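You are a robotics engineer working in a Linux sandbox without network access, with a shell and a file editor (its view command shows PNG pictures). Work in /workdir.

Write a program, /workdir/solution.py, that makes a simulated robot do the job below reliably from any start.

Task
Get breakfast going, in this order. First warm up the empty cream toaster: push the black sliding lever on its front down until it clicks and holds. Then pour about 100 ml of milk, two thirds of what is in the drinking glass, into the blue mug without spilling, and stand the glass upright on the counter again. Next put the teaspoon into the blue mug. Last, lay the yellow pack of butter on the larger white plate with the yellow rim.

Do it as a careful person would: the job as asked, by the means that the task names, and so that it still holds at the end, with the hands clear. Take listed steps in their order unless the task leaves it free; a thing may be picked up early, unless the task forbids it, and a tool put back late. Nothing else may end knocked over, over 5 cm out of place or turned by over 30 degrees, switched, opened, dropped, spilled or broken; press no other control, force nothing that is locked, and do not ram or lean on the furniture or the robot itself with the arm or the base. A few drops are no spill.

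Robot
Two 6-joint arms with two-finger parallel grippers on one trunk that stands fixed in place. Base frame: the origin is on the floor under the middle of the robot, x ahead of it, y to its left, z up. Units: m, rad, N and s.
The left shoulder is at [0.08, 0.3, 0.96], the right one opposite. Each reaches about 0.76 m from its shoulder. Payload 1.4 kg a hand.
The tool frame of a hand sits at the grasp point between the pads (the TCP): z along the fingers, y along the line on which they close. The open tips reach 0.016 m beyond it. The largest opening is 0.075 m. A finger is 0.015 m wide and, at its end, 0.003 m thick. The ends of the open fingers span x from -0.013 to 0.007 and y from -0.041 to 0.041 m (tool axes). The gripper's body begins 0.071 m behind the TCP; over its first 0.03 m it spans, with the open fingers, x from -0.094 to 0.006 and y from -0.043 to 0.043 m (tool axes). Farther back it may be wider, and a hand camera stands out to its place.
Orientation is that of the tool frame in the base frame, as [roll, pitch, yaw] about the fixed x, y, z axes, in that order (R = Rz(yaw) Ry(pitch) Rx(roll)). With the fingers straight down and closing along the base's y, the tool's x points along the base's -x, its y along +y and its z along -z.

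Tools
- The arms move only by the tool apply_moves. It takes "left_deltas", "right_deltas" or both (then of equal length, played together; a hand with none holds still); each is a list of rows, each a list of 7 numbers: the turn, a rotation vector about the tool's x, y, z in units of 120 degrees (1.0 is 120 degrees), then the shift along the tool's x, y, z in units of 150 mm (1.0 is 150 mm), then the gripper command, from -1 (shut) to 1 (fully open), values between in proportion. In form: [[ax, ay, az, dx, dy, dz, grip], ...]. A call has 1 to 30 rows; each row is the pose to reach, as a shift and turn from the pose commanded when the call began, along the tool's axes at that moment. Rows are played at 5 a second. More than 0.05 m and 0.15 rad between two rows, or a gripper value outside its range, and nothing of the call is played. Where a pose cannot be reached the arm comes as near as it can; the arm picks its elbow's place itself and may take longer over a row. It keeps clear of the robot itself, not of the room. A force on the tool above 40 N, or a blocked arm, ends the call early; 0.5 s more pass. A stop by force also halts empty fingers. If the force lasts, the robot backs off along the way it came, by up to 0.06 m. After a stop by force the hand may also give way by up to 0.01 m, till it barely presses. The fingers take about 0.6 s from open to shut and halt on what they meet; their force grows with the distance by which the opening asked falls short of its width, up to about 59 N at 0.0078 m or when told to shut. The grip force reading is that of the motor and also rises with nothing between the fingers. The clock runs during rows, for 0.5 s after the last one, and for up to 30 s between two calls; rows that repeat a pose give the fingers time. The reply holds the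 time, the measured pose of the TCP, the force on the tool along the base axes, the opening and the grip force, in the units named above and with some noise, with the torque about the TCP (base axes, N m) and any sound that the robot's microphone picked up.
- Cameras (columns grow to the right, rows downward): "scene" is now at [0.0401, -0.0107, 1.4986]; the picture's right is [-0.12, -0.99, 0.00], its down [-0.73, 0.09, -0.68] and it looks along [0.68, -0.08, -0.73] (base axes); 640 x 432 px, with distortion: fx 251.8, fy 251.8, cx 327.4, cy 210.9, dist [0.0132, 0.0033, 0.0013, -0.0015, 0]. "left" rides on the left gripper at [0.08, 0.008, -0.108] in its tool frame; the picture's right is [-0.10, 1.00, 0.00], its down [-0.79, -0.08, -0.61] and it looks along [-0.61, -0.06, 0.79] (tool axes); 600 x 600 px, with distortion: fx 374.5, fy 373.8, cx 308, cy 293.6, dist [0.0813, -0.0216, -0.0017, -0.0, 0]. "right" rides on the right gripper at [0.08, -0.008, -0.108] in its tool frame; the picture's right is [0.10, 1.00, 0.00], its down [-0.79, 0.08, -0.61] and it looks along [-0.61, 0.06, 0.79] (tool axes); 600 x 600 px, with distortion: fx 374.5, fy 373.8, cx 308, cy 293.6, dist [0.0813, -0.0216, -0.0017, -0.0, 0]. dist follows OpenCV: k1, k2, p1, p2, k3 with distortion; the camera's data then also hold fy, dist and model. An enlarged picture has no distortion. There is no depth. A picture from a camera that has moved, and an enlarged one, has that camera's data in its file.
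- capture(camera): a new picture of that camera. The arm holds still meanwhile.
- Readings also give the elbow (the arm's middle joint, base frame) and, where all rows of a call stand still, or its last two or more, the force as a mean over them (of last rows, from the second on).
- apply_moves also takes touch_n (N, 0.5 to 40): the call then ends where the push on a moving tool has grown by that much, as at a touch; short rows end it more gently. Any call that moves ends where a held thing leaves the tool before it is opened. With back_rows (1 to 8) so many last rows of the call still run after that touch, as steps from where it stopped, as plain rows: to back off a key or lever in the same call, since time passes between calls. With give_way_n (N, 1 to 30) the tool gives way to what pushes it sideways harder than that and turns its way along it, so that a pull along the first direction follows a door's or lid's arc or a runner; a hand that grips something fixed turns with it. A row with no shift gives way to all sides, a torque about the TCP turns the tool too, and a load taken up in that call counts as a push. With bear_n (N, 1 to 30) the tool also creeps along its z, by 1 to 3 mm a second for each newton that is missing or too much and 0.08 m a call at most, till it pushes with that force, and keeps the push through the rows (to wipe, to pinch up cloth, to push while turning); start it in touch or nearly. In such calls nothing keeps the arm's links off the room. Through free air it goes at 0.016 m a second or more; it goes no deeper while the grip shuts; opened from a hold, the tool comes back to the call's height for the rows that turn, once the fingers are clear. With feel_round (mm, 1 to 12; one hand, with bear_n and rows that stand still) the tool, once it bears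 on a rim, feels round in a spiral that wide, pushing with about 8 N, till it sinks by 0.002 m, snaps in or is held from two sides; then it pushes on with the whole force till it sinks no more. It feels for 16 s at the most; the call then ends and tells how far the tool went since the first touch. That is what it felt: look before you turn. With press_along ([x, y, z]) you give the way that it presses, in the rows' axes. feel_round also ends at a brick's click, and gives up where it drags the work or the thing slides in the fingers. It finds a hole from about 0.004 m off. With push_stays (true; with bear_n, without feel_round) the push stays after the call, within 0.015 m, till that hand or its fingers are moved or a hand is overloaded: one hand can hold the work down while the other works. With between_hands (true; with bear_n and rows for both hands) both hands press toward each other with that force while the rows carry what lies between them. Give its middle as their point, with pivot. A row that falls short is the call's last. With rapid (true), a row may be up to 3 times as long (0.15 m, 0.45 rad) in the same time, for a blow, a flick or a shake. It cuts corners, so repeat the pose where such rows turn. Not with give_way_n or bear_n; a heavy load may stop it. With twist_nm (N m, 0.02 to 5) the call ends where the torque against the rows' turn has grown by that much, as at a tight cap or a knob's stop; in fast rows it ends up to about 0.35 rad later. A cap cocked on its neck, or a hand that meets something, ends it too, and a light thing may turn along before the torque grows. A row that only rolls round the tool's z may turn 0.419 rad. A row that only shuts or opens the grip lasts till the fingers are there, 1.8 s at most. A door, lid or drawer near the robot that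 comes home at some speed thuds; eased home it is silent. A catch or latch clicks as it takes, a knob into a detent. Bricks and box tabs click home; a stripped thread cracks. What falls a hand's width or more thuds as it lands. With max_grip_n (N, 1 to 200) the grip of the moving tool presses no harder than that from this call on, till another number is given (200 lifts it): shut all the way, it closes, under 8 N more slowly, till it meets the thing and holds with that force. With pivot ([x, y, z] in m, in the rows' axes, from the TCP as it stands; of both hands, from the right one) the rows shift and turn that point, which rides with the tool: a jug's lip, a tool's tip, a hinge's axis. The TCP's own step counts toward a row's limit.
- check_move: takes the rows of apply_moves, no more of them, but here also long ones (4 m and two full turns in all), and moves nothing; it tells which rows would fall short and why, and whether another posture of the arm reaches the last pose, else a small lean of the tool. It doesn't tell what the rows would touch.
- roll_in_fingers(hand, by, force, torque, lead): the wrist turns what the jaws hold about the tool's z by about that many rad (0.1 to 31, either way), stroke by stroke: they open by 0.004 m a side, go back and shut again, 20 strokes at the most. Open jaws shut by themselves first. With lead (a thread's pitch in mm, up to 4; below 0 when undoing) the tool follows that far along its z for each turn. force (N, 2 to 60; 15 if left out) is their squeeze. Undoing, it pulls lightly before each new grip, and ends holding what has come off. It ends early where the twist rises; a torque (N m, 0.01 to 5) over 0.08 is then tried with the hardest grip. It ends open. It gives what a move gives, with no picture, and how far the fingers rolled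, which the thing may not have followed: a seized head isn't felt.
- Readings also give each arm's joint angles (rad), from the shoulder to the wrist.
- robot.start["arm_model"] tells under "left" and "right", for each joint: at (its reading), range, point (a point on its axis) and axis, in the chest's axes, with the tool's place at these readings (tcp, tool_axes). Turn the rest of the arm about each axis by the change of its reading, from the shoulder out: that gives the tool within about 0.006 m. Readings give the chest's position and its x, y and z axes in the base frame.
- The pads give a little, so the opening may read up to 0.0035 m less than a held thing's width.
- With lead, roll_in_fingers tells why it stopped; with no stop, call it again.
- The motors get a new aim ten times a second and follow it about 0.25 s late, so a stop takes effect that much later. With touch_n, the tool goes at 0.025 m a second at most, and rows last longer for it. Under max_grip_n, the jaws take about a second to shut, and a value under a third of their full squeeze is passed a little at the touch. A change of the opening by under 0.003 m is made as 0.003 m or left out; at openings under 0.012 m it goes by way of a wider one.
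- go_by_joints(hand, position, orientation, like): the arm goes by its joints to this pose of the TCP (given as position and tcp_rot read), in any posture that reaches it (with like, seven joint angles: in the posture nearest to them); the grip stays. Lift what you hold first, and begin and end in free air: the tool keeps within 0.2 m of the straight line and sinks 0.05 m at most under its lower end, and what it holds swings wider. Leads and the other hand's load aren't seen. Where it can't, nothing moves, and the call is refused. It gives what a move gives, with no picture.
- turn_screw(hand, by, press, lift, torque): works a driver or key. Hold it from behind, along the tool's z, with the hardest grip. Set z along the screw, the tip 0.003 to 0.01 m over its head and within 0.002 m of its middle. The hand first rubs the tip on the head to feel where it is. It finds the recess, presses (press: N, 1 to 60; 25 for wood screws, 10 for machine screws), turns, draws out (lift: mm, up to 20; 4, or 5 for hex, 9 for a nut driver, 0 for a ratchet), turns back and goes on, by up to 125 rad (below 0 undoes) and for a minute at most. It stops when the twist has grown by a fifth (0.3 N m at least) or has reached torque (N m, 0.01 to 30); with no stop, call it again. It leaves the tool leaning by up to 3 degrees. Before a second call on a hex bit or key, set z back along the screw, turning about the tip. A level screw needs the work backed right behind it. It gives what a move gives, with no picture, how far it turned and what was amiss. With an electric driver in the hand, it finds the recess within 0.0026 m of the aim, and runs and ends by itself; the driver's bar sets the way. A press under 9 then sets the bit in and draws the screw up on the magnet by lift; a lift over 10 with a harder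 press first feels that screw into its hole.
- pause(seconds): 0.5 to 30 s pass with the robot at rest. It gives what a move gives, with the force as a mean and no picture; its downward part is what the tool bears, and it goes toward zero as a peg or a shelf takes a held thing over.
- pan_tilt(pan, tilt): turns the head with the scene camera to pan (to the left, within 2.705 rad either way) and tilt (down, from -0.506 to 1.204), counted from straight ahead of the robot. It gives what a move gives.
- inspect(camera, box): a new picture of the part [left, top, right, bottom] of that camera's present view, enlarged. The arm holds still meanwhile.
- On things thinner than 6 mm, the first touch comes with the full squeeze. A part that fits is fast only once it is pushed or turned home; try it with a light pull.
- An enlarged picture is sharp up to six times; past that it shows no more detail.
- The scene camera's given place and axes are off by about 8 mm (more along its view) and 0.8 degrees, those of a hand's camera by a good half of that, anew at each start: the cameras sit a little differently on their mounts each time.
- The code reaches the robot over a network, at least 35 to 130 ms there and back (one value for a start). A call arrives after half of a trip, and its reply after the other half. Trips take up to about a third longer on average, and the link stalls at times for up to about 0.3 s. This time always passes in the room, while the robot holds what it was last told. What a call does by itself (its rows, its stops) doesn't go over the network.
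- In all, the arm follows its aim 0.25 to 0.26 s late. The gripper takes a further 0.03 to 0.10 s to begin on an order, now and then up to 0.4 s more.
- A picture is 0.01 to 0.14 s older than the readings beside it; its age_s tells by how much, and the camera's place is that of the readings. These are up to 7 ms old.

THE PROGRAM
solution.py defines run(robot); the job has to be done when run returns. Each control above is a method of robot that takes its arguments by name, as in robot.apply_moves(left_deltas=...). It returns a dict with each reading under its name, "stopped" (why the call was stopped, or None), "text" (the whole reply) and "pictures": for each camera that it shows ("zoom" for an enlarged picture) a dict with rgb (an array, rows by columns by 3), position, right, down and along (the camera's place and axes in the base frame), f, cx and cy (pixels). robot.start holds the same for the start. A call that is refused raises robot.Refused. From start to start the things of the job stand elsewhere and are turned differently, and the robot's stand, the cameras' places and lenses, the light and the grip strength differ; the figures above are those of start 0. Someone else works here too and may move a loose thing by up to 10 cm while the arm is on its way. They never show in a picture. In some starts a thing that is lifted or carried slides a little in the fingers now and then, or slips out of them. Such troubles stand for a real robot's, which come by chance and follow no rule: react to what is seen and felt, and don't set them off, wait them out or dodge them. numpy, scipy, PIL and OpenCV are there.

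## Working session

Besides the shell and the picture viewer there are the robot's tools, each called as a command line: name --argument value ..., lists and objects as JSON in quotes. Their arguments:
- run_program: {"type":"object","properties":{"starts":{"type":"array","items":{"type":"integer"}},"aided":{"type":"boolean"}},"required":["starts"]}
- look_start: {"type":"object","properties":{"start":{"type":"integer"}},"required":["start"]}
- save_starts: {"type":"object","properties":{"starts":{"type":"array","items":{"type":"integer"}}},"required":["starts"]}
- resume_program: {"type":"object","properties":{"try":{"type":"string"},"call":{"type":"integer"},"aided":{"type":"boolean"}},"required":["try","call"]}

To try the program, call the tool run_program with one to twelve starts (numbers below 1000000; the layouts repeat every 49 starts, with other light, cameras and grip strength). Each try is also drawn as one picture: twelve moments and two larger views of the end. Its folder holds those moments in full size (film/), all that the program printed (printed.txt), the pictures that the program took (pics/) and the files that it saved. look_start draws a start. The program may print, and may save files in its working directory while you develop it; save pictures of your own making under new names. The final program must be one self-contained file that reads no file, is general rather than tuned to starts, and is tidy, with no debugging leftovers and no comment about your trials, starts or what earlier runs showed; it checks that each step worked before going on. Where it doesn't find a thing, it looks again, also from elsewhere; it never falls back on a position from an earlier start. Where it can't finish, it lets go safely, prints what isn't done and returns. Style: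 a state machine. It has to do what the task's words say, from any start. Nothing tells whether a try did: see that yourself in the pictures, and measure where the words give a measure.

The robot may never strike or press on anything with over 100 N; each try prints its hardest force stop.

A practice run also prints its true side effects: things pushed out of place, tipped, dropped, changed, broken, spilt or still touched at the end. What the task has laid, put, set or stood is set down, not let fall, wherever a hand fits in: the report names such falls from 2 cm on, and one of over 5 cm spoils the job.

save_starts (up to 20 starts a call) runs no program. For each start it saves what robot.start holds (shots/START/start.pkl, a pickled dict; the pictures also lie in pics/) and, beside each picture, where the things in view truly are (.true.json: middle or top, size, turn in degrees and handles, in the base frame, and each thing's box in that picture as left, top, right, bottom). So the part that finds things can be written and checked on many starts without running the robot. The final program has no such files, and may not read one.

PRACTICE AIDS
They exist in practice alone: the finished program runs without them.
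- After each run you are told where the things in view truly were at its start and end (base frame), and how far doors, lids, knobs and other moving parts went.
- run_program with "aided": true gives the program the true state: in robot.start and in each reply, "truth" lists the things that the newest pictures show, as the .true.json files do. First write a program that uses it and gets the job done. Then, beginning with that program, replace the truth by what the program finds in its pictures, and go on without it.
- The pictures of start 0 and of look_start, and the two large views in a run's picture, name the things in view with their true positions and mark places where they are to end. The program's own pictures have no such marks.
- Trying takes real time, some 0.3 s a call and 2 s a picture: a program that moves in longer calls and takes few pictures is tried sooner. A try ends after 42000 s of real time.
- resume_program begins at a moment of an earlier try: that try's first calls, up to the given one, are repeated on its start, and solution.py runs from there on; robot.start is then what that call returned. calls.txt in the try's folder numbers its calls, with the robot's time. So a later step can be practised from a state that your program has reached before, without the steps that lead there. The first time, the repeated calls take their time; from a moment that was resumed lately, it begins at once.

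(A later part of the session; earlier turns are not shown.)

```bash
cd /workdir && cat src/60_plans.py src/30_kin.py
```

```text
# ---------------------------------------------------------------- plans
def cheapest(cost, what):
    if not np.isfinite(cost).any():
        raise Trouble(f"there is no way to {what}")
    return int(np.argmin(cost))


def risk(arm, stages, room, opening, wanted, least, load=None):
    """For rows of poses: the cost of coming near the room or the end of the reach, without limit where they won't do."""
    slack = np.minimum.reduce([arm.slack(T) for T in stages])
    cost, able = np.full(len(slack), np.inf), np.flatnonzero(slack > 0.006)
    for T in stages:
        if len(able):
            clear = arm.gap(T[able], room, opening, load)
            cost[able] = np.maximum(np.where(np.isinf(cost[able]), 0, cost[able]), np.maximum(1 - clear / wanted, 0) ** 2)
            cost[able[clear < least]] = np.inf
            able = able[clear >= least]
    return cost + 0.5 * np.clip(1 - slack / 0.025, 0, 1) ** 2


def plan_press(arm, toaster, room):
    """The pose of the shut hand whose fingertips rest on the raised lever."""
    swings, dips = combinations(degrees(-20, 20, 5), degrees(15, 45, 2.5))
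    R = tool_axes(bearing(-toaster[:3, 0]) + swings, dips)
    poses = pose(carry(toaster, (0.015, 0, LEVER_TOP)) - R @ TIP, R)
    stages = [shifted(poses, height * UP) for height in (0.012, -LEVER_TRAVEL)]
    cost = risk(arm, stages, room.without("toaster", "lever"), 0, 0.03, 0.005)
    return poses[cheapest(cost + 0.5 * np.abs(swings) + 2 * np.abs(dips - 0.44), "reach the lever")]


def glass_contents():
    """Even cells of the glass's inside, in the frame of its foot, and their volumes in ml."""
    x, y, h = combinations(np.linspace(-1, 1, 41), np.linspace(-1, 1, 41), np.arange(0.0005, GLASS_HEIGHT - GLASS_FLOOR, 0.001))
    bore, inside = BORE + BORE_TAPER * h, np.hypot(x, y) <= 1
    return np.column_stack([x * bore, y * bore, h + GLASS_FLOOR])[inside], 1e3 * (0.05 * bore[inside]) ** 2


def milk_volume(depth):
    return 1e6 * np.pi * depth * (BORE ** 2 + BORE * BORE_TAPER * depth + (BORE_TAPER * depth) ** 2 / 3)


def tilt_keeping(volume):
    """The tilt at which so many ml stand level with the glass's lip."""
    cells, volumes = glass_contents()
    tilts, lip = degrees(0, 90, 2), np.array([BORE + BORE_TAPER * (GLASS_HEIGHT - GLASS_FLOOR), 0, GLASS_HEIGHT])
    kept = [volumes[(cells - lip) @ (-np.sin(tilt), 0, np.cos(tilt)) < 0].sum() for tilt in tilts]
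    return np.interp(-volume, -np.array(kept), tilts)


def pouring(mug, toward, spin, tilt, brim):
    """The glass's frame, spun about its axis and tilted toward a bearing, with its lip over the mug from the tilt `brim` on."""
    toward, spin = np.broadcast_arrays(toward, spin)
    early = np.clip(brim - 0.1, 0.5, 1.1)
    height = np.interp(tilt, [0, early, early + 0.35], [0.06, (0.029 + 0.015 / np.cos(early)) / np.tan(early), 0.028])
    ahead = min(-0.012, height * np.tan(tilt) - MUG_RADIUS - 0.015 / np.cos(tilt))
    R = turn(np.multiply.outer(toward, UP)) @ turn([0, tilt, 0])
    lip = mug + ahead * heading(toward) + (MUG_HEIGHT + height) * UP
    return pose(lip - R @ (GLASS_RADIUS, 0, GLASS_HEIGHT), R @ turn(np.multiply.outer(spin, UP)))


def plan_pour(arm, grasp, start, mug, room, brim, last, least):
    """The bearing to pour toward, the glass's spin and their cost, for a hand at `grasp` in the glass's frame that comes from `start`."""
    toward, aside = combinations(degrees(-180, 170, 10), np.concatenate([degrees(-90, -30, 5), degrees(30, 90, 5)]))
    spin = aside - bearing(grasp[:3, 2])
    glasses = [pouring(mug, toward, spin, tilt, brim) for tilt in (last + 0.05, brim, brim / 2, 0)]
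    stream = turned(mug, lambda r, h: beyond(r - 0.018, h - MUG_HEIGHT - 0.028))
    cost = risk(arm, [glass @ grasp for glass in glasses], Room(room, stream=stream), 2 * GLASS_RADIUS, 0.025, least)
    able = np.flatnonzero(np.isfinite(cost))
    for glass in glasses if len(able) else []:
        cost[able] += np.where(gap(glass[able], glass_balls(), room) > least, 0, np.inf)
        cost[able] += np.maximum(1 - gap(glass[able], glass_balls(), room.without("mug", "counter")) / 0.03, 0) ** 2
    cost += 0.1 * np.abs(wrap(toward + aside - bearing(start[:3, 2]))) + 0.7 * np.linalg.norm((glasses[-1] @ grasp - start)[:, :3, 3], axis=1)
    best = np.argmin(cost)
    return toward[best], spin[best], cost[best]


def plan_glass_grasp(arm, foot, mug, room, brim, last):
    """The hand's pose round the glass, chosen so that it can also pour."""
    options, swings = [], degrees(-80, 80, 5)
    for height, dip in zip(*combinations([0.055, 0.067], degrees(22, 46, 6))):
        R = tool_axes(bearing(foot - arm.kinematics.base) + swings, dip)
        poses = pose(foot + height * UP - 0.002 * R[..., 2], R)
        stages = [poses, backed(poses, NEAR / 2), backed(poses, NEAR), shifted(poses, 0.03 * UP)]
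        cost = risk(arm, stages, room, OPEN, 0.02, 0.004) + 0.2 * np.abs(swings)
        best = np.argmin(cost)
        if np.isfinite(cost[best]):
            pour = plan_pour(arm, shifted(poses[best], -foot), poses[best], mug, room, brim, last, 0.005)[2]
            options.append((cost[best] + pour + 0.5 * dip + 15 * height, poses[best]))
    return options[cheapest(np.array([cost for cost, _ in options]), "take the glass and pour")][1]


def pinches(frame, pitches, leans, skews):
    """Tool axes that close across a lying thing's length: pitched along it, leaning across it and skewed to it."""
    pitch, lean, skew, flip = combinations(pitches, leans, skews, [0, np.pi])
    about = lambda axis, angle: turn(np.outer(angle, np.eye(3)[axis]))
    return frame[:3, :3] @ about(2, skew) @ about(0, lean) @ about(1, pitch) @ about(2, flip) @ tool_axes(0, np.pi / 2), pitch, lean, skew


def lowered(R, point, opening, height):
    """Poses with their pads round a point, pushed along the fingers till the height of the lowest fingertip is nil."""
    ends = np.vstack([finger_points(opening, side)[::9] for side in (-1, 1)])
    poses = pose(point - R @ (-0.002, 0, 0.008), R)
    for _ in range(2):
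        poses[:, :3, 3] += R[..., 2] * (height(carry(poses, ends)).min(1) / np.maximum(-R[:, 2, 2], 0.1))[:, None]
    return poses


def pinched(frame, middle):
    """The frame that a thing between open fingers takes when they shut on its sides, round a point of it."""
    across = frame[:3, 1] * np.sign(frame[1, 1])
    return pose(carry(frame, middle) * (1, 0, 1), turn(np.cross(across, (0, 1, 0))) @ frame[:3, :3]) @ pose(-middle)


def plan_spoon_grasp(arm, spoon, room, floor):
    """The hand's pose round the neck of the lying spoon, best with the handle free for the other hand, and its cost."""
    R, pitch, lean, skew = pinches(spoon, degrees(-55, 55, 5), degrees(-15, 15, 5), degrees(-20, 20, 10))
    poses = lowered(R, carry(spoon, NECK), PINCH, lambda p: p[..., 2] - spoon[2, 3] - floor)
    bowl = np.arctan2(R[..., 0] @ spoon[:3, 0], R[..., 2] @ spoon[:3, 0])
    cost = 0.3 * pitch ** 2 + 3 * lean ** 2 + 3 * skew ** 2 + 3 * ((bowl > np.radians(-69)) & (bowl < np.radians(99)))
    room = Room(room, counter=lambda p: p[..., 2] - COUNTER + 0.015).without("spoon", *["plate"] * bool(spoon[2, 3] > COUNTER))
    cost += risk(arm, [poses, backed(poses, NEAR / 2), backed(poses, NEAR), shifted(poses, 0.03 * UP)], room, PINCH, 0.015, 0.002)
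    best = np.argmin(cost)
    return poses[best], cost[best]


def plan_dip(arm, spoon, mug, room):
    """For a spoon with this frame in the hand: the hand's poses over the mug and with the bowl at its floor, and their cost."""
    swings, dips, rolls = combinations(degrees(-60, 60, 15), degrees(15, 80, 5), degrees(-100, 100, 20))
    R = tool_axes(bearing(mug - arm.kinematics.base) + swings, dips, rolls)
    axis = R @ spoon[:3, 0]
    steep = np.arcsin(np.clip(-axis[:, 2], -1, 1))
    tips = mug + (MUG_FLOOR + 0.006) * UP + axis * (1, 1, 0) * 0.03 / np.maximum(-axis[:, 2:], 0.5)
    inside, over = (pose(tip - R @ carry(spoon, SPOON_TIP), R) for tip in (tips, mug + (MUG_HEIGHT + 0.02) * UP))
    cost = np.where(steep > 0.93, 2 * (steep - 1.08) ** 2 + 0.2 * np.abs(swings) + 0.2 * np.abs(rolls), np.inf)
    able = np.flatnonzero(steep > 0.93)
    cost[able] += risk(arm, [inside[able], over[able], backed(inside[able], NEAR)], room, 2 * PINCH, 0.02, 0.004)
    best = np.argmin(cost)
    return over[best], inside[best], cost[best]


def spoon_holds(along, angles):
    """Frames of the spoon in a hand that holds its faces at a place along it, the bowl so far turned from the fingers toward the camera."""
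    middle = (along, 0, np.interp(along, SPOON_HANDLE[:, 0], SPOON_HANDLE[:, 1]))
    lengthwise = [np.array([[0, side, 0], [0, 0, side], [1, 0, 0]]) for side in (1, -1)]
    return [pose((-0.005, 0, 0.003), turn([0, angle, 0]) @ R) @ pose(-np.array(middle)) for angle in angles for R in lengthwise]


def blindness(arm, poses):
    """The cost of poses from which the hand's camera sees too little of the stone to locate it."""
    rays = np.column_stack(combinations(np.linspace(-0.7, 0.7, 7), np.linspace(-0.7, -0.1, 5), [1.0]))
    cameras = poses @ arm.mount
    rays, heights = unit(rays) @ np.swapaxes(cameras[:, :3, :3], 1, 2), cameras[:, 2, 3] - COUNTER
    spots = cameras[:, None, :3, 3] - rays * heights[:, None, None] / np.minimum(rays[..., 2:], -0.01)
    stone = arm.map.under(arm.map.stony, spots) * (rays[..., 2] < -0.22)
    return np.maximum(1 - stone.mean(1) / 0.3, 0) + 15 * np.maximum(0.11 - heights, 0)


def plan_pass(giver, taker, holds, plate, room):
    """The giver's pose, and the spoon's frame in the taker's hand, for handing the spoon over low above the plate; or None."""
    swings, dips, rolls = combinations(degrees(-50, 70, 10), degrees(0, 70, 10), degrees(-110, 110, 10))
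    R = tool_axes(bearing(plate - taker.kinematics.base) - np.sign(taker.kinematics.base[1]) * swings, dips, rolls)
    own, options = giver.solid(giver.pose, 0), []
    for hold, price in holds:
        relative = giver.load.frame @ inverse(hold)
        apart = gap(giver.pose @ np.array([backed(relative, back) for back in (0, NEAR / 2, NEAR)]), hand_balls(2 * PINCH), Room(hand=own)).min()
        for back, side, height in zip(*combinations([0.02, 0.06, 0.1], [-0.04, 0, 0.04], [0.07, 0.1, 0.13])) if apart > 0.003 else []:
            takes = pose(plate + (-back, side, height) - R @ hold[:3, 3], R)
            gives = takes @ inverse(relative)
            able = np.flatnonzero((taker.slack(takes) > 0.015) & (giver.slack(gives) > 0.015))
            cost = price + 3 * (back + abs(side)) + 0.5 * (back > 0.08) + 4 * height + max(1 - apart / 0.012, 0) + 0.15 * np.abs(swings[able])
            options += [(value, gives[k], takes[k], hold) for value, k in zip(cost, able)]
    if not options:
        return None
    cost, gives, takes, holds = (np.array(column) for column in zip(*options))
    cost += blindness(giver, gives) + blindness(taker, takes)
    best, least = None, np.inf
    for batch in np.array_split(np.argsort(cost), len(cost) // 300 + 1):
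        if cost[batch[0]] > least - 0.1:
            break
        total = cost[batch] + risk(giver, [gives[batch], backed(gives[batch], NEAR)], room, PINCH, 0.025, 0.01, giver.load)
        total += risk(taker, [takes[batch], backed(takes[batch], NEAR)], room, 2 * PINCH, 0.025, 0.01)
        if total.min() < least:
            best, least = batch[total.argmin()], total.min()
    return None if best is None else (gives[best], holds[best])


def plan_laying(arm, load, plate, room, facing=None):
    """The hand's pose that lays a load on the plate, if asked with its x toward a bearing, and its cost."""
    yaw, short, tilt = combinations(degrees(-180, 170, 10), [0, 0.015, 0.03], degrees(0, 18, 6))
    away = heading(bearing(plate - arm.kinematics.base))
    frames = pose(plate - np.outer(short, away), turn(np.outer(tilt, np.cross(away, UP))) @ turn(np.outer(yaw, UP)))
    frames[:, 2, 3] -= gap(frames, load.shape, Room(plate=room["plate"]))
    poses = frames @ inverse(load.frame)
    lenient = Room(room, plate=lambda p: room["plate"](p) + 0.015, counter=lambda p: room["counter"](p) + 0.01)
    cost = risk(arm, [poses, shifted(poses, 0.025 * UP), backed(poses, NEAR)], lenient, OPEN, 0.02, 0.008) + 12 * short + 8 * tilt ** 2
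    cost += 0.1 * np.abs(wrap(bearing(poses[:, :3, 2]) - bearing(away))) if facing is None else np.abs(wrap(yaw - facing))
    best = np.argmin(cost)
    return poses[best], cost[best]


def plan_butter_grasp(arm, butter, plate, room, bite):
    """The hand's pose that has both fingertips so far down the butter's sides and can also lay it on the plate, and its cost."""
    R, pitch, lean, _ = pinches(butter, degrees(-55, 55, 5), degrees(-20, 20, 4), degrees(-12, 12, 6))
    poses = lowered(R, carry(butter, CORE), OPEN, lambda p: np.minimum(room["counter"](p), room["plate"](p)) - 0.006)
    tips = [carry(inverse(butter) @ poses, finger_points(OPEN, side)[::9])[..., 2].min(1) for side in (-1, 1)]
    corners = carry(inverse(poses) @ butter, np.column_stack(combinations(np.linspace(-0.05, 0.05, 21), [-0.031, 0.031], np.linspace(0, 0.04, 9))))
    near = (corners[..., 2] < 0.018) & (corners[..., 0] < 0.01) & (corners[..., 0] > 0.66 * corners[..., 2] - 0.023)
    low, high = np.where(near, corners[..., 1], 1).min(1), np.where(near, corners[..., 1], -1).max(1)
    poses[:, :3, 3] += R[..., 1] * ((low + high) / 2)[:, None]
    play, deep = (OPEN - high + low) / 2, BUTTER[2] - np.maximum(*tips) > bite
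    cost = np.where(deep & (play > 0.002) & (play < 0.01), 0.3 * pitch ** 2 + 200 * (0.0065 - play) + 10 * lean ** 2, np.inf)
    room = room.without("butter")
    lenient = Room(room, counter=lambda p: room["counter"](p) + 0.015).without("spoon")
    able = np.flatnonzero(np.isfinite(cost))
    cost[able] += risk(arm, [poses[able], backed(poses[able], NEAR), shifted(poses[able], 0.03 * UP)], lenient, OPEN, 0.018, 0.003)
    best = (None, np.inf)
    for k in np.argsort(cost)[:150]:
        if cost[k] < best[1]:
            total = cost[k] + plan_laying(arm, Load("butter", pinched(inverse(poses[k]) @ butter, CORE), butter), plate, room)[1]
            best = min(best, (poses[k], total), key=lambda option: option[1])
    return best


def plan_turn(arm, butter, plate, room, bite):
    """For butter that lies badly: the poses through which the shut hand pushes at one of its corners to turn it into a better lie."""
    middle, room, options = butter[:3, 3], room.without("butter"), []
    outward = heading(bearing(middle - arm.kinematics.base))
    swings, dips = combinations(degrees(-60, 60, 10), degrees(25, 55, 10))
    R, fingers = tool_axes(bearing(outward) + swings, dips), np.vstack([finger_points(0, side) for side in (-1, 1)])
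    lenient = Room(room, counter=lambda p: room["counter"](p) + 0.01).without("spoon")
    for x, y, end, angle in zip(*combinations([-1, 1], [-1, 1], [False, True], [0.4, 0.65])):
        spot, inward = ((0.05 * x, 0.017 * y, 0.014), -x * butter[:3, 0]) if end else ((0.035 * x, 0.031 * y, 0.014), -y * butter[:3, 1])
        spin = np.cross(carry(butter, spot) - middle, inward)[2] / 0.031 ** 2
        after = nudged(butter, np.concatenate([inward, spin * UP]) * angle / abs(spin))
        clear = min(gap(T, butter_balls(), room.without("counter", "spoon")) for T in straight(butter, after)[2:])
        if inward @ outward < -0.6 or clear < 0.003 or arm.map.under(arm.map.inland, after[:3, 3]) < 0.05:
            continue
        touch = pose(carry(butter, spot) - R @ TIP, R)
        points = carry(touch, fingers)
        ahead = np.where(points[..., 2] < middle[2] + BUTTER[2], (points - carry(butter, spot)) @ inward, 0).max(1)
        touch = shifted(touch, -np.outer(ahead, inward))
        stages = [shifted(touch, -0.007 * inward), touch, shifted(touch, carry(after, spot) - carry(butter, spot))]
        cost = risk(arm, [backed(stages[0], NEAR), *stages, backed(stages[2], NEAR)], lenient, 0, 0.02, 0.004) + 60 * ahead + 0.2 * np.abs(swings)
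        if np.isfinite(cost).any():
            lie = min(plan_butter_grasp(arm, after, plate, room, bite)[1], 4) + 2 * abs(after[:3, 1] @ outward)
            options.append((cost.min() + lie + max(1 - clear / 0.012, 0), [T[cost.argmin()] for T in stages]))
    return options[cheapest(np.array([cost for cost, _ in options]), "take the butter")][1]


def plan_rest(arm, room):
    """The hand's pose that sets its load down where it came from, or as near to that as there is room."""
    load = arm.load
    x, y, yaw = combinations(np.linspace(0, 0.08, 5), np.linspace(-0.08, 0.08, 9), degrees(-40, 40, 20))
    frames = pose(load.home[:3, 3] + np.column_stack([x, y, 0 * x]), turn(np.outer(yaw, UP)) @ load.home[:3, :3])
    poses, away = frames @ inverse(load.frame), np.hypot(x, y)
    room = room.without("counter", *["plate"] * bool(load.home[2, 3] > COUNTER + 0.002))
    cost = risk(arm, [poses, backed(poses, NEAR)], room, arm.entered, 0.012, 0.0) + 20 * away + np.abs(yaw)
    cost[(gap(frames, load.shape, room) < 0) | ((away > 0) & ~arm.map.bare(frames[:, :3, 3]))] = np.inf
    return poses[cheapest(cost, f"set the {load.name} down")]


# ---------------------------------------------------------------- the arm's geometry
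class Kinematics:
    """Closed-form kinematics of one arm, with its lengths taken from the robot's own model."""

    STIFFNESS = np.array([80, 80, 80, 11, 11, 11])  # N m / rad

    def __init__(self, model, chest):
        used = [0, 1, 3, 4, 5, 6]
        self.points, self.axes = np.array(model["point"])[used] + chest, unit(np.array(model["axis"])[used])
        self.at, self.range = np.array(model["at"])[used], np.array(model["range"])[used]
        self.home = pose(np.array(model["tcp"]) + chest, Rotation.from_matrix(np.array(model["tool_axes"]).T).as_matrix())
        P, R, tcp = self.points, self.home[:3, :3], self.home[:3, 3]
        self.base = np.array([P[0, 0], P[0, 1], P[1, 2]])
        self.offset = np.linalg.norm((P[1] - P[0])[:2])
        self.upper, self.fore = np.linalg.norm(P[2] - P[1]), np.linalg.norm(P[3] - P[2])
        self.wrist = np.array([(P[5] - tcp) @ R[:, 0], 0, (P[4] - tcp) @ R[:, 2]])
        self.link = (tcp + R @ self.wrist - P[3]) @ R[:, 2]
        self.sign, self.zero = np.ones(6), np.zeros(6)
        plain = self.solve(self.home)[0]
        self.sign = np.sign([self.axes[0, 2], 1, -1, 1, self.axes[4] @ R[:, 0], self.axes[5] @ R[:, 2]])
        self.zero = self.at - self.sign * plain

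    def solve(self, T):
        """Joint angles, spare reach, and points on the elbow, the forearm's end, the wrist and its motor."""
        x, y, z, tcp = (T[..., :3, k] for k in range(4))
        dot = lambda a, b: (a * b).sum(-1)
        wrist = tcp + self.wrist[0] * x + self.wrist[2] * z
        swing = bearing(wrist - self.base)
        out, side = heading(swing), heading(swing + np.pi / 2)
        dip = np.arctan2(-z[..., 2], dot(z, out))
        link = out * np.cos(dip)[..., None] - UP * np.sin(dip)[..., None]
        axis, knuckle = np.cross(side, link), wrist - self.link * link
        far, high = dot(knuckle - self.base, out) - self.offset, knuckle[..., 2] - self.base[2]
        a, b, span = self.upper, self.fore, np.hypot(far, high)
        lift = np.arctan2(high, far) + np.arccos(np.clip((a * a + span ** 2 - b * b) / (2 * a * span), -1, 1))
        bend = np.pi - np.arccos(np.clip((a * a + b * b - span ** 2) / (2 * a * b), -1, 1))
        plain = np.stack([swing, -lift, -bend, dip + lift - bend, -np.arcsin(np.clip(dot(z, side), -1, 1)),
                          np.arctan2(-dot(y, axis), dot(x, axis))], -1)
        elbow = self.base + out * (self.offset + a * np.cos(lift))[..., None] + UP * (a * np.sin(lift))[..., None]
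        return self.zero + self.sign * plain, a + b - span, np.stack([elbow, knuckle, wrist, wrist - 0.06 * axis], -2)

    def slack(self, T):
        """How far a pose is inside the arm's reach (m; 0.1 rad at a joint counts as 0.01 m), with the camera clear of the shoulder."""
        q, spare, _ = self.solve(T)
        clear = np.linalg.norm((carry(T, [CAMERA])[..., 0, :] - self.base)[..., :2], axis=-1) - 0.13
        return np.minimum.reduce([spare, clear, 0.1 * np.minimum(q - self.range[:, 0], self.range[:, 1] - q).min(-1)])

    def chain(self, q):
        """The tool's pose, and each joint's point and axis, at these joint angles."""
        T, joints = np.eye(4), []
        for point, axis, angle in zip(self.points, self.axes, q - self.at):
            joints.append((carry(T, point), T[:3, :3] @ axis))
            R = turn(axis * angle)
            T = T @ pose(point - R @ point, R)
        return T @ self.home, joints

    def bent(self, T, by):
        """The pose after the joints have turned by so much."""
        q = self.solve(T)[0]
        return nudged(T, between(self.chain(q)[0], self.chain(q + by)[0]))

    def give(self, T, point, force):
        """How far the soft joints give to a force at a point of the tool."""
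        return np.array([np.cross(axis, carry(T, point) - hinge) @ force for hinge, axis in self.chain(self.solve(T)[0])[1]]) / self.STIFFNESS


class PoseError:
    """A running estimate of how the hand's true pose differs from the motors' reading."""

    def __init__(self, kinematics):
        self.kinematics, self.joints, self.state = kinematics, kinematics.at, np.zeros(18)
        joints, hand, room = [0.007] * 3 + [0.035] * 3, [0.002] * 3 + [0.015] * 3, [0.012, 0.012, 0.004] + [0.006] * 3
        self.doubt = np.diag(np.square(joints + hand + room))

    @property
    def shift(self):
        """How far the map's frame lies from the robot's."""
        return self.state[12:15]

    def effects(self, T):
        tcp, R, zero = T[:3, 3], T[:3, :3], np.zeros(3)
        joints = self.kinematics.chain(self.kinematics.solve(T)[0])[1]
        spin = lambda point, axis: np.concatenate([np.cross(axis, tcp - point), axis])
        columns = [spin(*joint) for joint in joints]
        for point, axes in ((tcp, R.T), (on_counter((0.55, 0)), np.eye(3))):
            columns += [np.concatenate([axis, zero]) for axis in axes] + [spin(point, axis) for axis in axes]
        return np.column_stack(columns)

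    def true(self, read):
        return nudged(read, self.effects(read) @ self.state)

    def read(self, true):
        guess = true
        for _ in range(2):
            guess = nudged(true, -self.effects(guess) @ self.state)
        return guess

    def spread(self, read):
        """The covariance of the hand's pose. The doubt grows with the way that the joints have gone since the last call."""
        q = self.kinematics.solve(read)[0]
        way, self.joints = min(np.abs(q - self.joints).sum(), 2.0), q
        self.doubt = self.doubt + (way + 0.1) * np.diag(np.square(np.repeat([0.001, 0.005, 0.001, 0.002, 0, 0], 3)))
        H = self.effects(read)
        return H @ self.doubt @ H.T

    def learn(self, read, step, left):
        """Takes in a measured step to the true pose, and the covariance that is left after it."""
        H = self.effects(read)
        spread = H @ self.doubt @ H.T
        gain = self.doubt @ H.T @ np.linalg.inv(spread)
        self.state, self.doubt = self.state + gain @ step, self.doubt - gain @ (spread - left) @ gain.T
```

```bash
cd /workdir && cat /tmp/t74.py; cat dev/x_rec.py dev/x_lever.py dev/lib.py dev/see.py dev/replay.py; ls runs | tail -20
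```

```text
import sys; sys.path.insert(0,'/workdir/dev')
from lib import *
import re
def val(t,k):
    m=re.search(k+r': (\[.*?\])',t); return np.array(eval(m.group(1))) if m else None
run,side,a,b=sys.argv[1],sys.argv[2],int(sys.argv[3]),int(sys.argv[4])
for c in pickle.load(open(f'runs/{run}/calls.pkl','rb')):
    if a<=c['n']<=b:
        t=c['text']; by=[x for x in c['by'] if x not in('g','run','<module>','play','glide','follow','<lambda>')][-2:]
        if c['name'] in('apply_moves','go_by_joints','pause') and (c['name']!='apply_moves' or side+'_deltas' in c['kw']):
            d=np.array(c['kw'].get(side+'_deltas',[[0]*7]))[-1]; r=val(t,side+'_tcp_rot'); R=Rotation.from_euler('xyz',r).as_matrix()
            print(c['n'],*by,'d',(R@d[3:6]*150).round().astype(int),'p',np.int32(1000*(val(t,side+'_position')-[0,0,0.89])),'dip %.0f'%np.degrees(np.arcsin(-R[2,2])),'F',val(t,side+'_contact_force').round().astype(int),re.search(side+r'_opening: (\S+)',t).group(1),*[l[:22] for l in t.splitlines() if 'stopped' in l or 'heard' in l])
        else: print(c['n'],*by,c['name'])


import pickle as _pk, traceback as _tb
np.set_printoptions(precision=4, suppress=True, linewidth=200)
_LOG, _CALLS = [], []
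def _say(*a): print(*a, end=' ')
class _Rec:
    def __init__(s, robot): s._r = robot; s.start = robot.start; s.Refused = robot.Refused; s.n = 0; s.truth = None; s.t = 0
    def __getattr__(s, name):
        f = getattr(s._r, name)
        def call(**kw):
            r = f(**kw); s.n += 1
            s.truth = r.get('truth') or s.truth; s.t = r.get('time_s', s.t)
            _CALLS.append(dict(n=s.n, name=name, kw=kw, text=r['text'], age={k: p.get('age_s') for k, p in (r.get('pictures') or {}).items()}, by=[e.name for e in _tb.extract_stack()[-7:-1]]))
            if r.get('stopped') and 'left the tool' not in r['stopped']: _say('[%d stopped: %s]' % (s.n, r['stopped']))
            for line in r['text'].splitlines():
                if 'sound' in line.lower() or 'heard' in line.lower(): _say('[%d %s]' % (s.n, line))
            return r
        return call
def _by():
    names = [e.name for e in _tb.extract_stack()[:-2]]
    return [n for n in names if n not in ('g', 'confirm', 'enter', '<genexpr>', 'spot')][-1]
def _keep(cls, name, cam):
    f = getattr(cls, name)
    def g(self, *a, **k):
        n0 = self.robot.n; self._found = []
        v = f(self, *a, **k)
        e = dict(cam=cam(self), view=v, n=self.robot.n, truth=self.robot.truth, by=_by(), free=np.packbits(v.free), T=v.T.copy(), located=None)
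        if cls is Arm:
            e.update(pose=self.pose, read=self.read, mount=self.mount, opening=self.opening, load=self.load and self.load.frame.copy(), located=_FOUND[-1] is not None, found=list(_FOUND[-(self.robot.n - n0):]))
            if self.robot.n - n0 > 1: _say('twice(%s)' % ','.join('-' if x is None else '%.0f' % (1000 * np.linalg.norm(x[0][:3])) for x in e['found']))
        _LOG.append(e)
        return v
    setattr(cls, name, g)
_FOUND = []
def _after(cls, name, tell):
    f = getattr(cls, name)
    def g(self, *a, **k):
        r = f(self, *a, **k); tell(self, r, *a); return r
    g.__name__ = name
    setattr(cls, name, g)
_after(CounterMap, 'locate', lambda s, r, *a: _FOUND.append(r))
_keep(Arm, 'look', lambda s: s.side); _keep(Job, 'zoom', lambda s: 'zoom')
_after(Job, 'hold', lambda s, r, arm, name, *a: _say('%s %.1f' % (name, 1000 * arm.opening)))
_after(Job, 'pass_spoon', lambda s, r: _say('pass %.1f' % (1000 * s.right.opening) if r == s.put_spoon else 'no-pass'))
_after(Job, 'turn_butter', lambda s, r: _say('turned'))
_after(Job, 'pour_milk', lambda s, r: r == s.pour_milk and _say('left %.0f/%.0f' % (milk_volume(s.depth), s.keep)))
_dark = dark_in_mug
def dark_in_mug(view, foot):
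    d = _dark(view, foot); _say('dark %.0f' % (1e6 * d)); return d
_refit = refit_glass
def refit_glass(view, frame, axis, depth):
    r = _refit(view, frame, axis, depth)
    if r is None or moved(frame, r[0]) > 0.005: _say('slid %s' % (r and '%.0f' % (1000 * moved(frame, r[0]))))
    return r
_run = run
def run(robot):
    rec = _Rec(robot)
    try: _run(rec)
    except Exception: _tb.print_exc(file=__import__('sys').stdout)
    for e in _LOG:
        v = e.pop('view'); e.update(rgb=v.rgb, K=v.K)
    _say('lost %d/%d' % (sum(e['located'] is False for e in _LOG), sum(e['cam'] != 'zoom' for e in _LOG)))
    _pk.dump(_LOG, open('log.pkl', 'wb')); _pk.dump(_CALLS, open('calls.pkl', 'wb'))

_init = Job.__init__
def _init2(self, robot):
    _init(self, robot); self.steps = self.steps[:2]; self.THINGS = dict(plate=0.0, toaster=0.2, butter=0.3)
Job.__init__ = _init2
_press = Arm.press
def _press2(self, touch, travel, most):
    play = self.play
    def play2(*a, **k):
        play(*a, **k); d = between(touch, self.pose); t = carry(self.pose, TIP) - carry(touch, TIP)
        F = eval(_CALLS[-1]['text'].split('left_contact_force: ')[1].splitlines()[0])
        print('%.0f,%.0f,%.0f/%.0f' % (-1000 * t[2], 1000 * t[0], np.degrees(d[4]), F[2]), end=' ')
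    self.play = play2
    _say('dip %.0f' % np.degrees(np.arcsin(-touch[2, 2])))
    try: _press(self, touch, travel, most)
    finally: del self.play
    self.adrift = True
Arm.press = _press2
_after(Arm, 'rebase', lambda s, r: _say('rebased', np.int32(1000 * between(s.aim, s.read))))
import glob, pickle, sys, time
sys.path.insert(0, '/workdir/dev')
from tile import tile
for _f in sorted(glob.glob('/workdir/src/*.py')):
    exec(compile(open(_f).read(), _f, 'exec'))
np.set_printoptions(precision=4, suppress=True, linewidth=200)
def load(run): return pickle.load(open(f'/workdir/runs/{run}/log.pkl', 'rb'))
def truth_of(tr, name):
    c = [t for t in tr or [] if t['name'] == name]
    return max(c, key=lambda t: t['centre'][1]) if c else None
def read_pose(r, side): return pose(r[side + '_position'], Rotation.from_euler('xyz', r[side + '_tcp_rot']).as_matrix())
def bgr(v): return v.rgb[:, :, ::-1].copy()
def dots(im, px, col=(255, 0, 255), r=1):
    for p in np.reshape(px, (-1, 2)):
        if np.abs(p).max() < 5000: cv2.circle(im, (int(round(p[0] * 8)), int(round(p[1] * 8))), r * 8 if r else 3, col, -1, cv2.LINE_AA, 3)
    return im
def prepared():
    D = pickle.load(open('/tmp/prep.pkl', 'rb'))
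    for s, d in D.items():
        for w in d['views']:
            v = View(w['pic']); v.T = w['T']
            if w['cam'] in ('left', 'right'): v.free[420:] = False
            w['view'] = v
    return D
def views(run):
    import os
    if not os.path.isdir('/workdir/runs/'+run): run=os.path.basename(sorted(glob.glob('/workdir/runs/*_start'+run))[-1])
    L=load(run)
    for e in L:
        v=View.__new__(View); v.rgb,v.K,v.T,v.located=e['rgb'],e['K'],e['T'],e['located']
        v.free=np.unpackbits(e['free'])[:v.rgb.shape[0]*v.rgb.shape[1]].reshape(v.rgb.shape[:2])>0
        v.grey=cv2.cvtColor(v.rgb,cv2.COLOR_RGB2GRAY).astype(np.float32); e['view']=v
    return L
"""see.py run|start cols scale [indices]: montage of a recorded run's views -> /tmp/a.png (hand views turned upright)"""
from lib import *
L=views(sys.argv[1]); idx=eval(sys.argv[4]) if len(sys.argv)>4 else range(len(L))
idx=[i for i in idx if -len(L)<=i<len(L)]
ims=[bgr(L[i]['view']) if L[i]['cam']=='zoom' else bgr(L[i]['view'])[:470][::-1,::-1].copy() for i in idx]
tile('/tmp/a.png',int(sys.argv[2]),float(sys.argv[3]),ims,['%d c%d %s %s'%(i,L[i]['n'],L[i]['by'],{True:'',False:'LOST',None:''}[L[i]['located']]) for i in idx]); print(len(L),'views')
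import sys; sys.path.insert(0,'/workdir/dev')
from lib import *
import types
def replay(run):
    """A Job with the room rebuilt from a run's first four tiles."""
    L=views(run); s=run.split('start')[-1]
    import os
    p=f'/workdir/shots/{s}/start.pkl'
    if not os.path.exists(p): p=f'/workdir/shots/{int(s)%49}/start.pkl'
    rb=types.SimpleNamespace(start=pickle.load(open(p,'rb')))
    j=Job(rb); tiles=[e['view'] for e in L[:4]]
    for tile in tiles[1:2] + tiles:
        if (plate := find_plate(tile)) is not None:
            j.head_error = seat_head(tile, plate); break
    for tile in tiles: tile.T = nudged(tile.T, j.head_error)
    j.left.map=j.right.map=CounterMap(tiles)
    nearest = {name: np.abs(np.array(j.STRIP)[:, 1] - y).argmin() for name, y in j.THINGS.items()}
    missing = [name for name, k in nearest.items() if name == "spoon" or not j.spot(name, tiles[k], j.STRIP[k])]
    for name in missing:
        for e in L[4:12]:
            if e['cam']=='zoom' and e['by'] in('scan','glance') and j.spot(name,e['view'],e['view'].drop(np.array(e['view'].free.shape[::-1])/2,0.03)): break
    j.room["clutter"] = j.room.without("clutter").clutter(j.left.map)
    return j,L
018_start15
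018_start19
018_start24
018_start3
018_start4
018_start55
018_start56
019_start55
020_start15
020_start24
020_start3
020_start55
021_start14
021_start16
021_start24
021_start28
021_start31
021_start32
021_start37
021_start7
```

```bash
cd /workdir && for r in 14 16 32 7 24 28; do echo == $r; python3 /tmp/t74.py 021_start$r left 18 60 | grep -E "press|recover|park|travel" | cut -c1-130; done
```

```text
== 14
18 press_lever go d [50  6 -6] p [686 235 178] dip 27 F [-8  1 -4] 0.0
20 press_lever settle d [ 2  1 -8] p [689 236 169] dip 28 F [-8  0 -3] 0.0
21 press push d [ -4   1 -26] p [694 235 163] dip 26 F [ 8 -2  5] 0.0
22 press push d [ -2   0 -15] p [695 235 160] dip 26 F [ 5 -2  5] 0.0
23 press push d [ -3   0 -17] p [693 235 153] dip 27 F [4 0 6] 0.0
24 press push d [ -1   0 -13] p [693 236 145] dip 27 F [ 5 -1  6] 0.0
25 press push d [  0   0 -13] p [694 236 142] dip 26 F [-2 -1  4] 0.0
26 press push d [ -3   0 -17] p [693 236 138] dip 27 F [0 0 7] 0.0
27 press push d [ -3   0 -16] p [692 237 129] dip 28 F [-3  0  6] 0.0
28 press push d [  1   0 -11] p [693 236 123] dip 27 F [2 0 8] 0.0
29 press push d [ -1   0 -14] p [694 236 116] dip 27 F [1 0 8] 0.0
30 press push d [  0   0 -13] p [693 236 109] dip 27 F [-2  0  9] 0.0
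31 press push d [  0   0 -13] p [694 236 105] dip 26 F [-1  0 10] 0.0
32 press push d [ -2   0 -16] p [688 236  89] dip 28 F [-2  0 -2] 0.0 stopped in row 5 (left
33 park travel d [-409    0  326] p [240 509 112] dip 78 F [2 2 0] 0.0
34 park rebase d [0 0 0] p [240 506 108] dip 78 F [2 2 4] 0.0
39 ready travel apply_moves
41 approach travel apply_moves
56 pour_milk travel apply_moves
== 16
18 press_lever go d [50  6 -7] p [683 184 188] dip 25 F [-12   3  -5] 0.0
20 press_lever settle d [ 0  1 -7] p [683 185 180] dip 26 F [ 1 -2  2] 0.0
21 press push d [ -3   1 -26] p [688 184 174] dip 25 F [-1 -1  1] 0.0
22 press push d [ -1   0 -15] p [689 184 171] dip 24 F [1 0 4] 0.0
23 press push d [ -3   0 -18] p [688 185 164] dip 25 F [-1 -1  3] 0.0
24 press push d [ -1   0 -13] p [687 185 160] dip 25 F [ 8 -2  8] 0.0
25 press push d [ -2   0 -16] p [686 185 151] dip 25 F [-8  1  2] 0.0
26 press push d [  1   0 -11] p [689 184 146] dip 24 F [ 5 -2  7] 0.0
27 press push d [ -2   0 -16] p [688 185 141] dip 24 F [1 0 8] 0.0
28 press push d [ -1   0 -15] p [687 185 134] dip 25 F [-2  1  7] 0.0
29 press push d [  0   0 -14] p [688 185 130] dip 24 F [2 0 9] 0.0
30 press push d [ -2   0 -16] p [687 185 122] dip 25 F [-2  0  8] 0.0
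31 press push d [  1   0 -11] p [688 185 116] dip 24 F [ 2  0 10] 0.0
32 press push d [ -1   0 -14] p [686 185 101] dip 25 F [ 4 -1  1] 0.0 stopped in row 5 (left
33 park travel d [-454   50  326] p [234 523 118] dip 76 F [2 1 2] 0.0
34 park rebase d [0 0 0] p [234 518 109] dip 76 F [3 2 2] 0.0
39 ready travel apply_moves
41 approach travel apply_moves
54 pour_milk travel apply_moves
== 32
18 press_lever go d [52  5 -4] p [629 182 199] dip 22 F [-6  1 -1] 0.0
20 press_lever settle d [ 0  1 -8] p [630 183 194] dip 23 F [-2  0  1] 0.0
21 press_lever settle d [ 0  0 -4] p [630 183 190] dip 23 F [-2 -1  0] 0.0
22 press push d [ -3   1 -25] p [633 183 182] dip 22 F [ 3 -1  3] 0.0
23 press push d [  0   0 -12] p [634 183 177] dip 21 F [ 4 -2  4] 0.0
24 press push d [ -1   0 -15] p [634 184 169] dip 21 F [ 2 -1  5] 0.0
25 press push d [  0   0 -13] p [634 184 166] dip 21 F [ 1 -1  5] 0.0
26 press push d [ -3   0 -17] p [632 184 158] dip 22 F [0 0 6] 0.0
27 press push d [  0   0 -13] p [632 184 150] dip 22 F [3 0 8] 0.0
28 press push d [  0   0 -12] p [633 184 146] dip 21 F [-1  1  6] 0.0
29 press push d [ -2   0 -15] p [632 184 138] dip 22 F [-2  0  7] 0.0
30 press push d [  0   0 -13] p [633 185 131] dip 22 F [ 0 -2  9] 0.0
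31 press push d [  0   0 -12] p [634 184 125] dip 22 F [-2  0  9] 0.0
32 press push d [ -1   0 -13] p [632 185 110] dip 23 F [-4  2  0] 0.0 stopped in row 4 (left
33 park travel d [-438   88  261] p [250 538 110] dip 73 F [ 2  0 -1] 0.0
34 park rebase d [0 0 0] p [249 534 109] dip 73 F [1 0 0] 0.0
39 ready travel apply_moves
41 approach travel apply_moves
54 pour_milk travel apply_moves
55 pour_milk travel apply_moves
== 7
18 press_lever go d [49  6 -6] p [670 128 211] dip 20 F [-9  3 -4] 0.0
20 press_lever settle d [ 2  1 -9] p [672 129 200] dip 21 F [-12   5  -6] 0.0
21 press push d [ -1   0 -26] p [677 128 194] dip 19 F [-4  1  0] 0.0
22 press push d [  0   0 -14] p [680 126 193] dip 18 F [ 4 -1  6] 0.0
23 press push d [ -3   0 -21] p [679 127 188] dip 19 F [ 3 -2  6] 0.0
24 press push d [ -1   0 -16] p [678 127 180] dip 20 F [ 4 -2  7] 0.0
25 press push d [  1   0 -13] p [680 126 175] dip 19 F [ 6 -3  8] 0.0
26 press push d [ -1   0 -16] p [679 127 168] dip 19 F [-5  2  4] 0.0
27 press push d [  0   0 -14] p [680 127 163] dip 19 F [ 3 -2  9] 0.0
28 press push d [ -1   0 -16] p [679 126 157] dip 19 F [-2  1  6] 0.0
29 press push d [  0   0 -14] p [679 127 151] dip 19 F [ 0 -1  9] 0.0
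30 press push d [  0   0 -15] p [680 127 146] dip 19 F [ 1  0 12] 0.0
31 press push d [  0   0 -16] p [679 127 140] dip 19 F [ 2 -1 12] 0.0
32 press push d [  1   0 -14] p [679 127 134] dip 19 F [-1  0 11] 0.0
33 press push d [  0   0 -14] p [679 127 129] dip 20 F [-2  1 11] 0.0
34 press push d [ -1   0 -15] p [675 129 110] dip 22 F [ 0  0 13] 0.0
35 press push d [ 7 -2 -7] p [679 126 109] dip 19 F [-1  0 13] 0.0
36 press push d [ -2   0 -19] p [679 125 107] dip 19 F [-3  1 15] 0.0
37 press push d [ -2   0 -19] p [679 123 106] dip 19 F [-3  1 17] 0.0
38 press push d [ -2   0 -19] p [678 123 102] dip 19 F [-3  0 19] 0.0
39 press push d [  1   0 -17] p [685 122 123] dip 14 F [-9  3  0] 0.0 stopped in row 5 (left
40 park travel d [-180  223   93] p [574 400 110] dip 40 F [5 0 1] 0.0
41 park travel d [-344  -35  158] p [218 537 134] dip 70 F [2 2 1] 0.0
42 park rebase d [0 0 0] p [215 533 113] dip 70 F [3 4 3] 0.0
47 ready travel apply_moves
49 approach travel apply_moves
== 24
18 press_lever go d [51  6 -4] p [676 232 202] dip 22 F [-8  1 -3] 0.0
20 press_lever settle d [ 1  1 -8] p [677 233 199] dip 22 F [-2  1  1] 0.0
21 press_lever settle d [ 0  0 -5] p [677 233 190] dip 23 F [-6  1 -1] 0.0
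22 press_lever settle d [0 0 2] p [677 234 190] dip 23 F [-6  1 -3] 0.0
23 press_lever settle d [0 0 2] p [678 234 190] dip 23 F [0 1 0] 0.0
24 press push d [ -4   0 -27] p [681 234 186] dip 21 F [ 5 -2  5] 0.0
25 press push d [ -2   0 -17] p [682 234 184] dip 21 F [ 4 -1  4] 0.0
26 press push d [ -3   0 -19] p [681 235 177] dip 21 F [ 6 -1  6] 0.0
27 press push d [ -1   0 -14] p [680 234 170] dip 22 F [0 1 4] 0.0
28 press push d [  0   0 -13] p [681 235 165] dip 21 F [ 7 -1  8] 0.0
29 press push d [ -2   0 -16] p [681 234 158] dip 22 F [ 3 -1  8] 0.0
30 press push d [ -1   0 -14] p [681 235 153] dip 22 F [4 0 9] 0.0
31 press push d [ -1   0 -15] p [681 234 146] dip 21 F [3 0 9] 0.0
32 press push d [  0   0 -14] p [680 235 140] dip 22 F [2 0 9] 0.0
33 press push d [  0   0 -14] p [680 235 135] dip 22 F [-1  1 10] 0.0
34 press push d [ -1   0 -15] p [679 235 127] dip 22 F [-4  0 10] 0.0
35 press push d [  1   0 -12] p [680 234 123] dip 21 F [ 0  0 12] 0.0
36 press push d [ -2   0 -16] p [677 235 104] dip 23 F [ 0  0 11] 0.0
37 press push d [ 7 -1 -7] p [682 235 103] dip 21 F [ 1  0 12] 0.0
38 press push d [ -4   0 -20] p [682 235 101] dip 20 F [ 0  0 14] 0.0
39 press push d [ -3   0 -19] p [682 234 100] dip 20 F [ 0  0 16] 0.0
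40 press push d [ -3   0 -20] p [682 235  97] dip 21 F [ 0  0 16] 0.0
41 press push d [ -1   0 -17] p [683 234  96] dip 20 F [ 0 -1 18] 0.0
42 press push d [ 0  1 92] p [683 235 104] dip 20 F [0 0 9] 0.0
43 press push d [  5   1 127] p [676 235 113] dip 23 F [-6  1 -1] 0.0
44 press_lever go d [-50  -8  11] p [628 228 116] dip 24 F [5 0 0] 0.0
45 park travel d [-410   50  240] p [255 527 113] dip 72 F [3 3 2] 0.0
50 ready travel apply_moves
51 ready travel apply_moves
53 approach travel apply_moves
== 28
19 press_lever settle d [ 1  0 -6] p [637 233 174] dip 27 F [-4  0 -1] 0.0
20 press_lever settle d [ 1  0 -4] p [638 233 170] dip 27 F [-3  0  0] 0.0
21 press push d [ -4   1 -25] p [641 233 164] dip 27 F [ 2 -1  5] 0.0
22 press push d [ -2   0 -14] p [643 232 158] dip 26 F [0 0 3] 0.0
23 press push d [ -1   0 -14] p [642 232 151] dip 26 F [-2  1  3] 0.0
24 press push d [ -1   0 -12] p [643 233 145] dip 26 F [ 2 -1  7] 0.0
25 press push d [ -2   0 -14] p [642 233 139] dip 26 F [ 1 -1  6] 0.0
26 press push d [ -1   0 -14] p [641 233 132] dip 26 F [-2  0  6] 0.0
27 press push d [ -1   0 -12] p [642 233 126] dip 26 F [-1  1  7] 0.0
28 press push d [ -1   0 -13] p [642 233 120] dip 26 F [1 0 8] 0.0
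29 press push d [ -1   0 -14] p [642 231 111] dip 26 F [3 0 8] 0.0
30 press push d [  1   0 -11] p [641 233 101] dip 27 F [-4  0  7] 0.0
31 press push d [  2   0 -10] p [641 232  87] dip 27 F [1 0 8] 0.0
32 press push d [ 4 -1 -6] p [644 232  86] dip 25 F [-2  0  8] 0.0
33 press push d [ -6   0 -18] p [644 231  85] dip 25 F [-2  0 10] 0.0
34 press push d [ -4   0 -17] p [644 232  84] dip 25 F [-2 -1 12] 0.0
35 press push d [ -5   0 -18] p [644 231  83] dip 25 F [-4  0 13] 0.0
36 press push d [ 8  0 59] p [644 231  87] dip 26 F [-2  1  6] 0.0
37 press push d [13  0 85] p [641 233  91] dip 27 F [-7  1 -4] 0.0
38 press_lever go d [-47  -7   9] p [593 227  96] dip 28 F [5 0 0] 0.0
39 park travel d [-377   50  235] p [249 511 104] dip 77 F [ 0 -1 -2] 0.0
44 ready travel apply_moves
46 approach travel apply_moves
```

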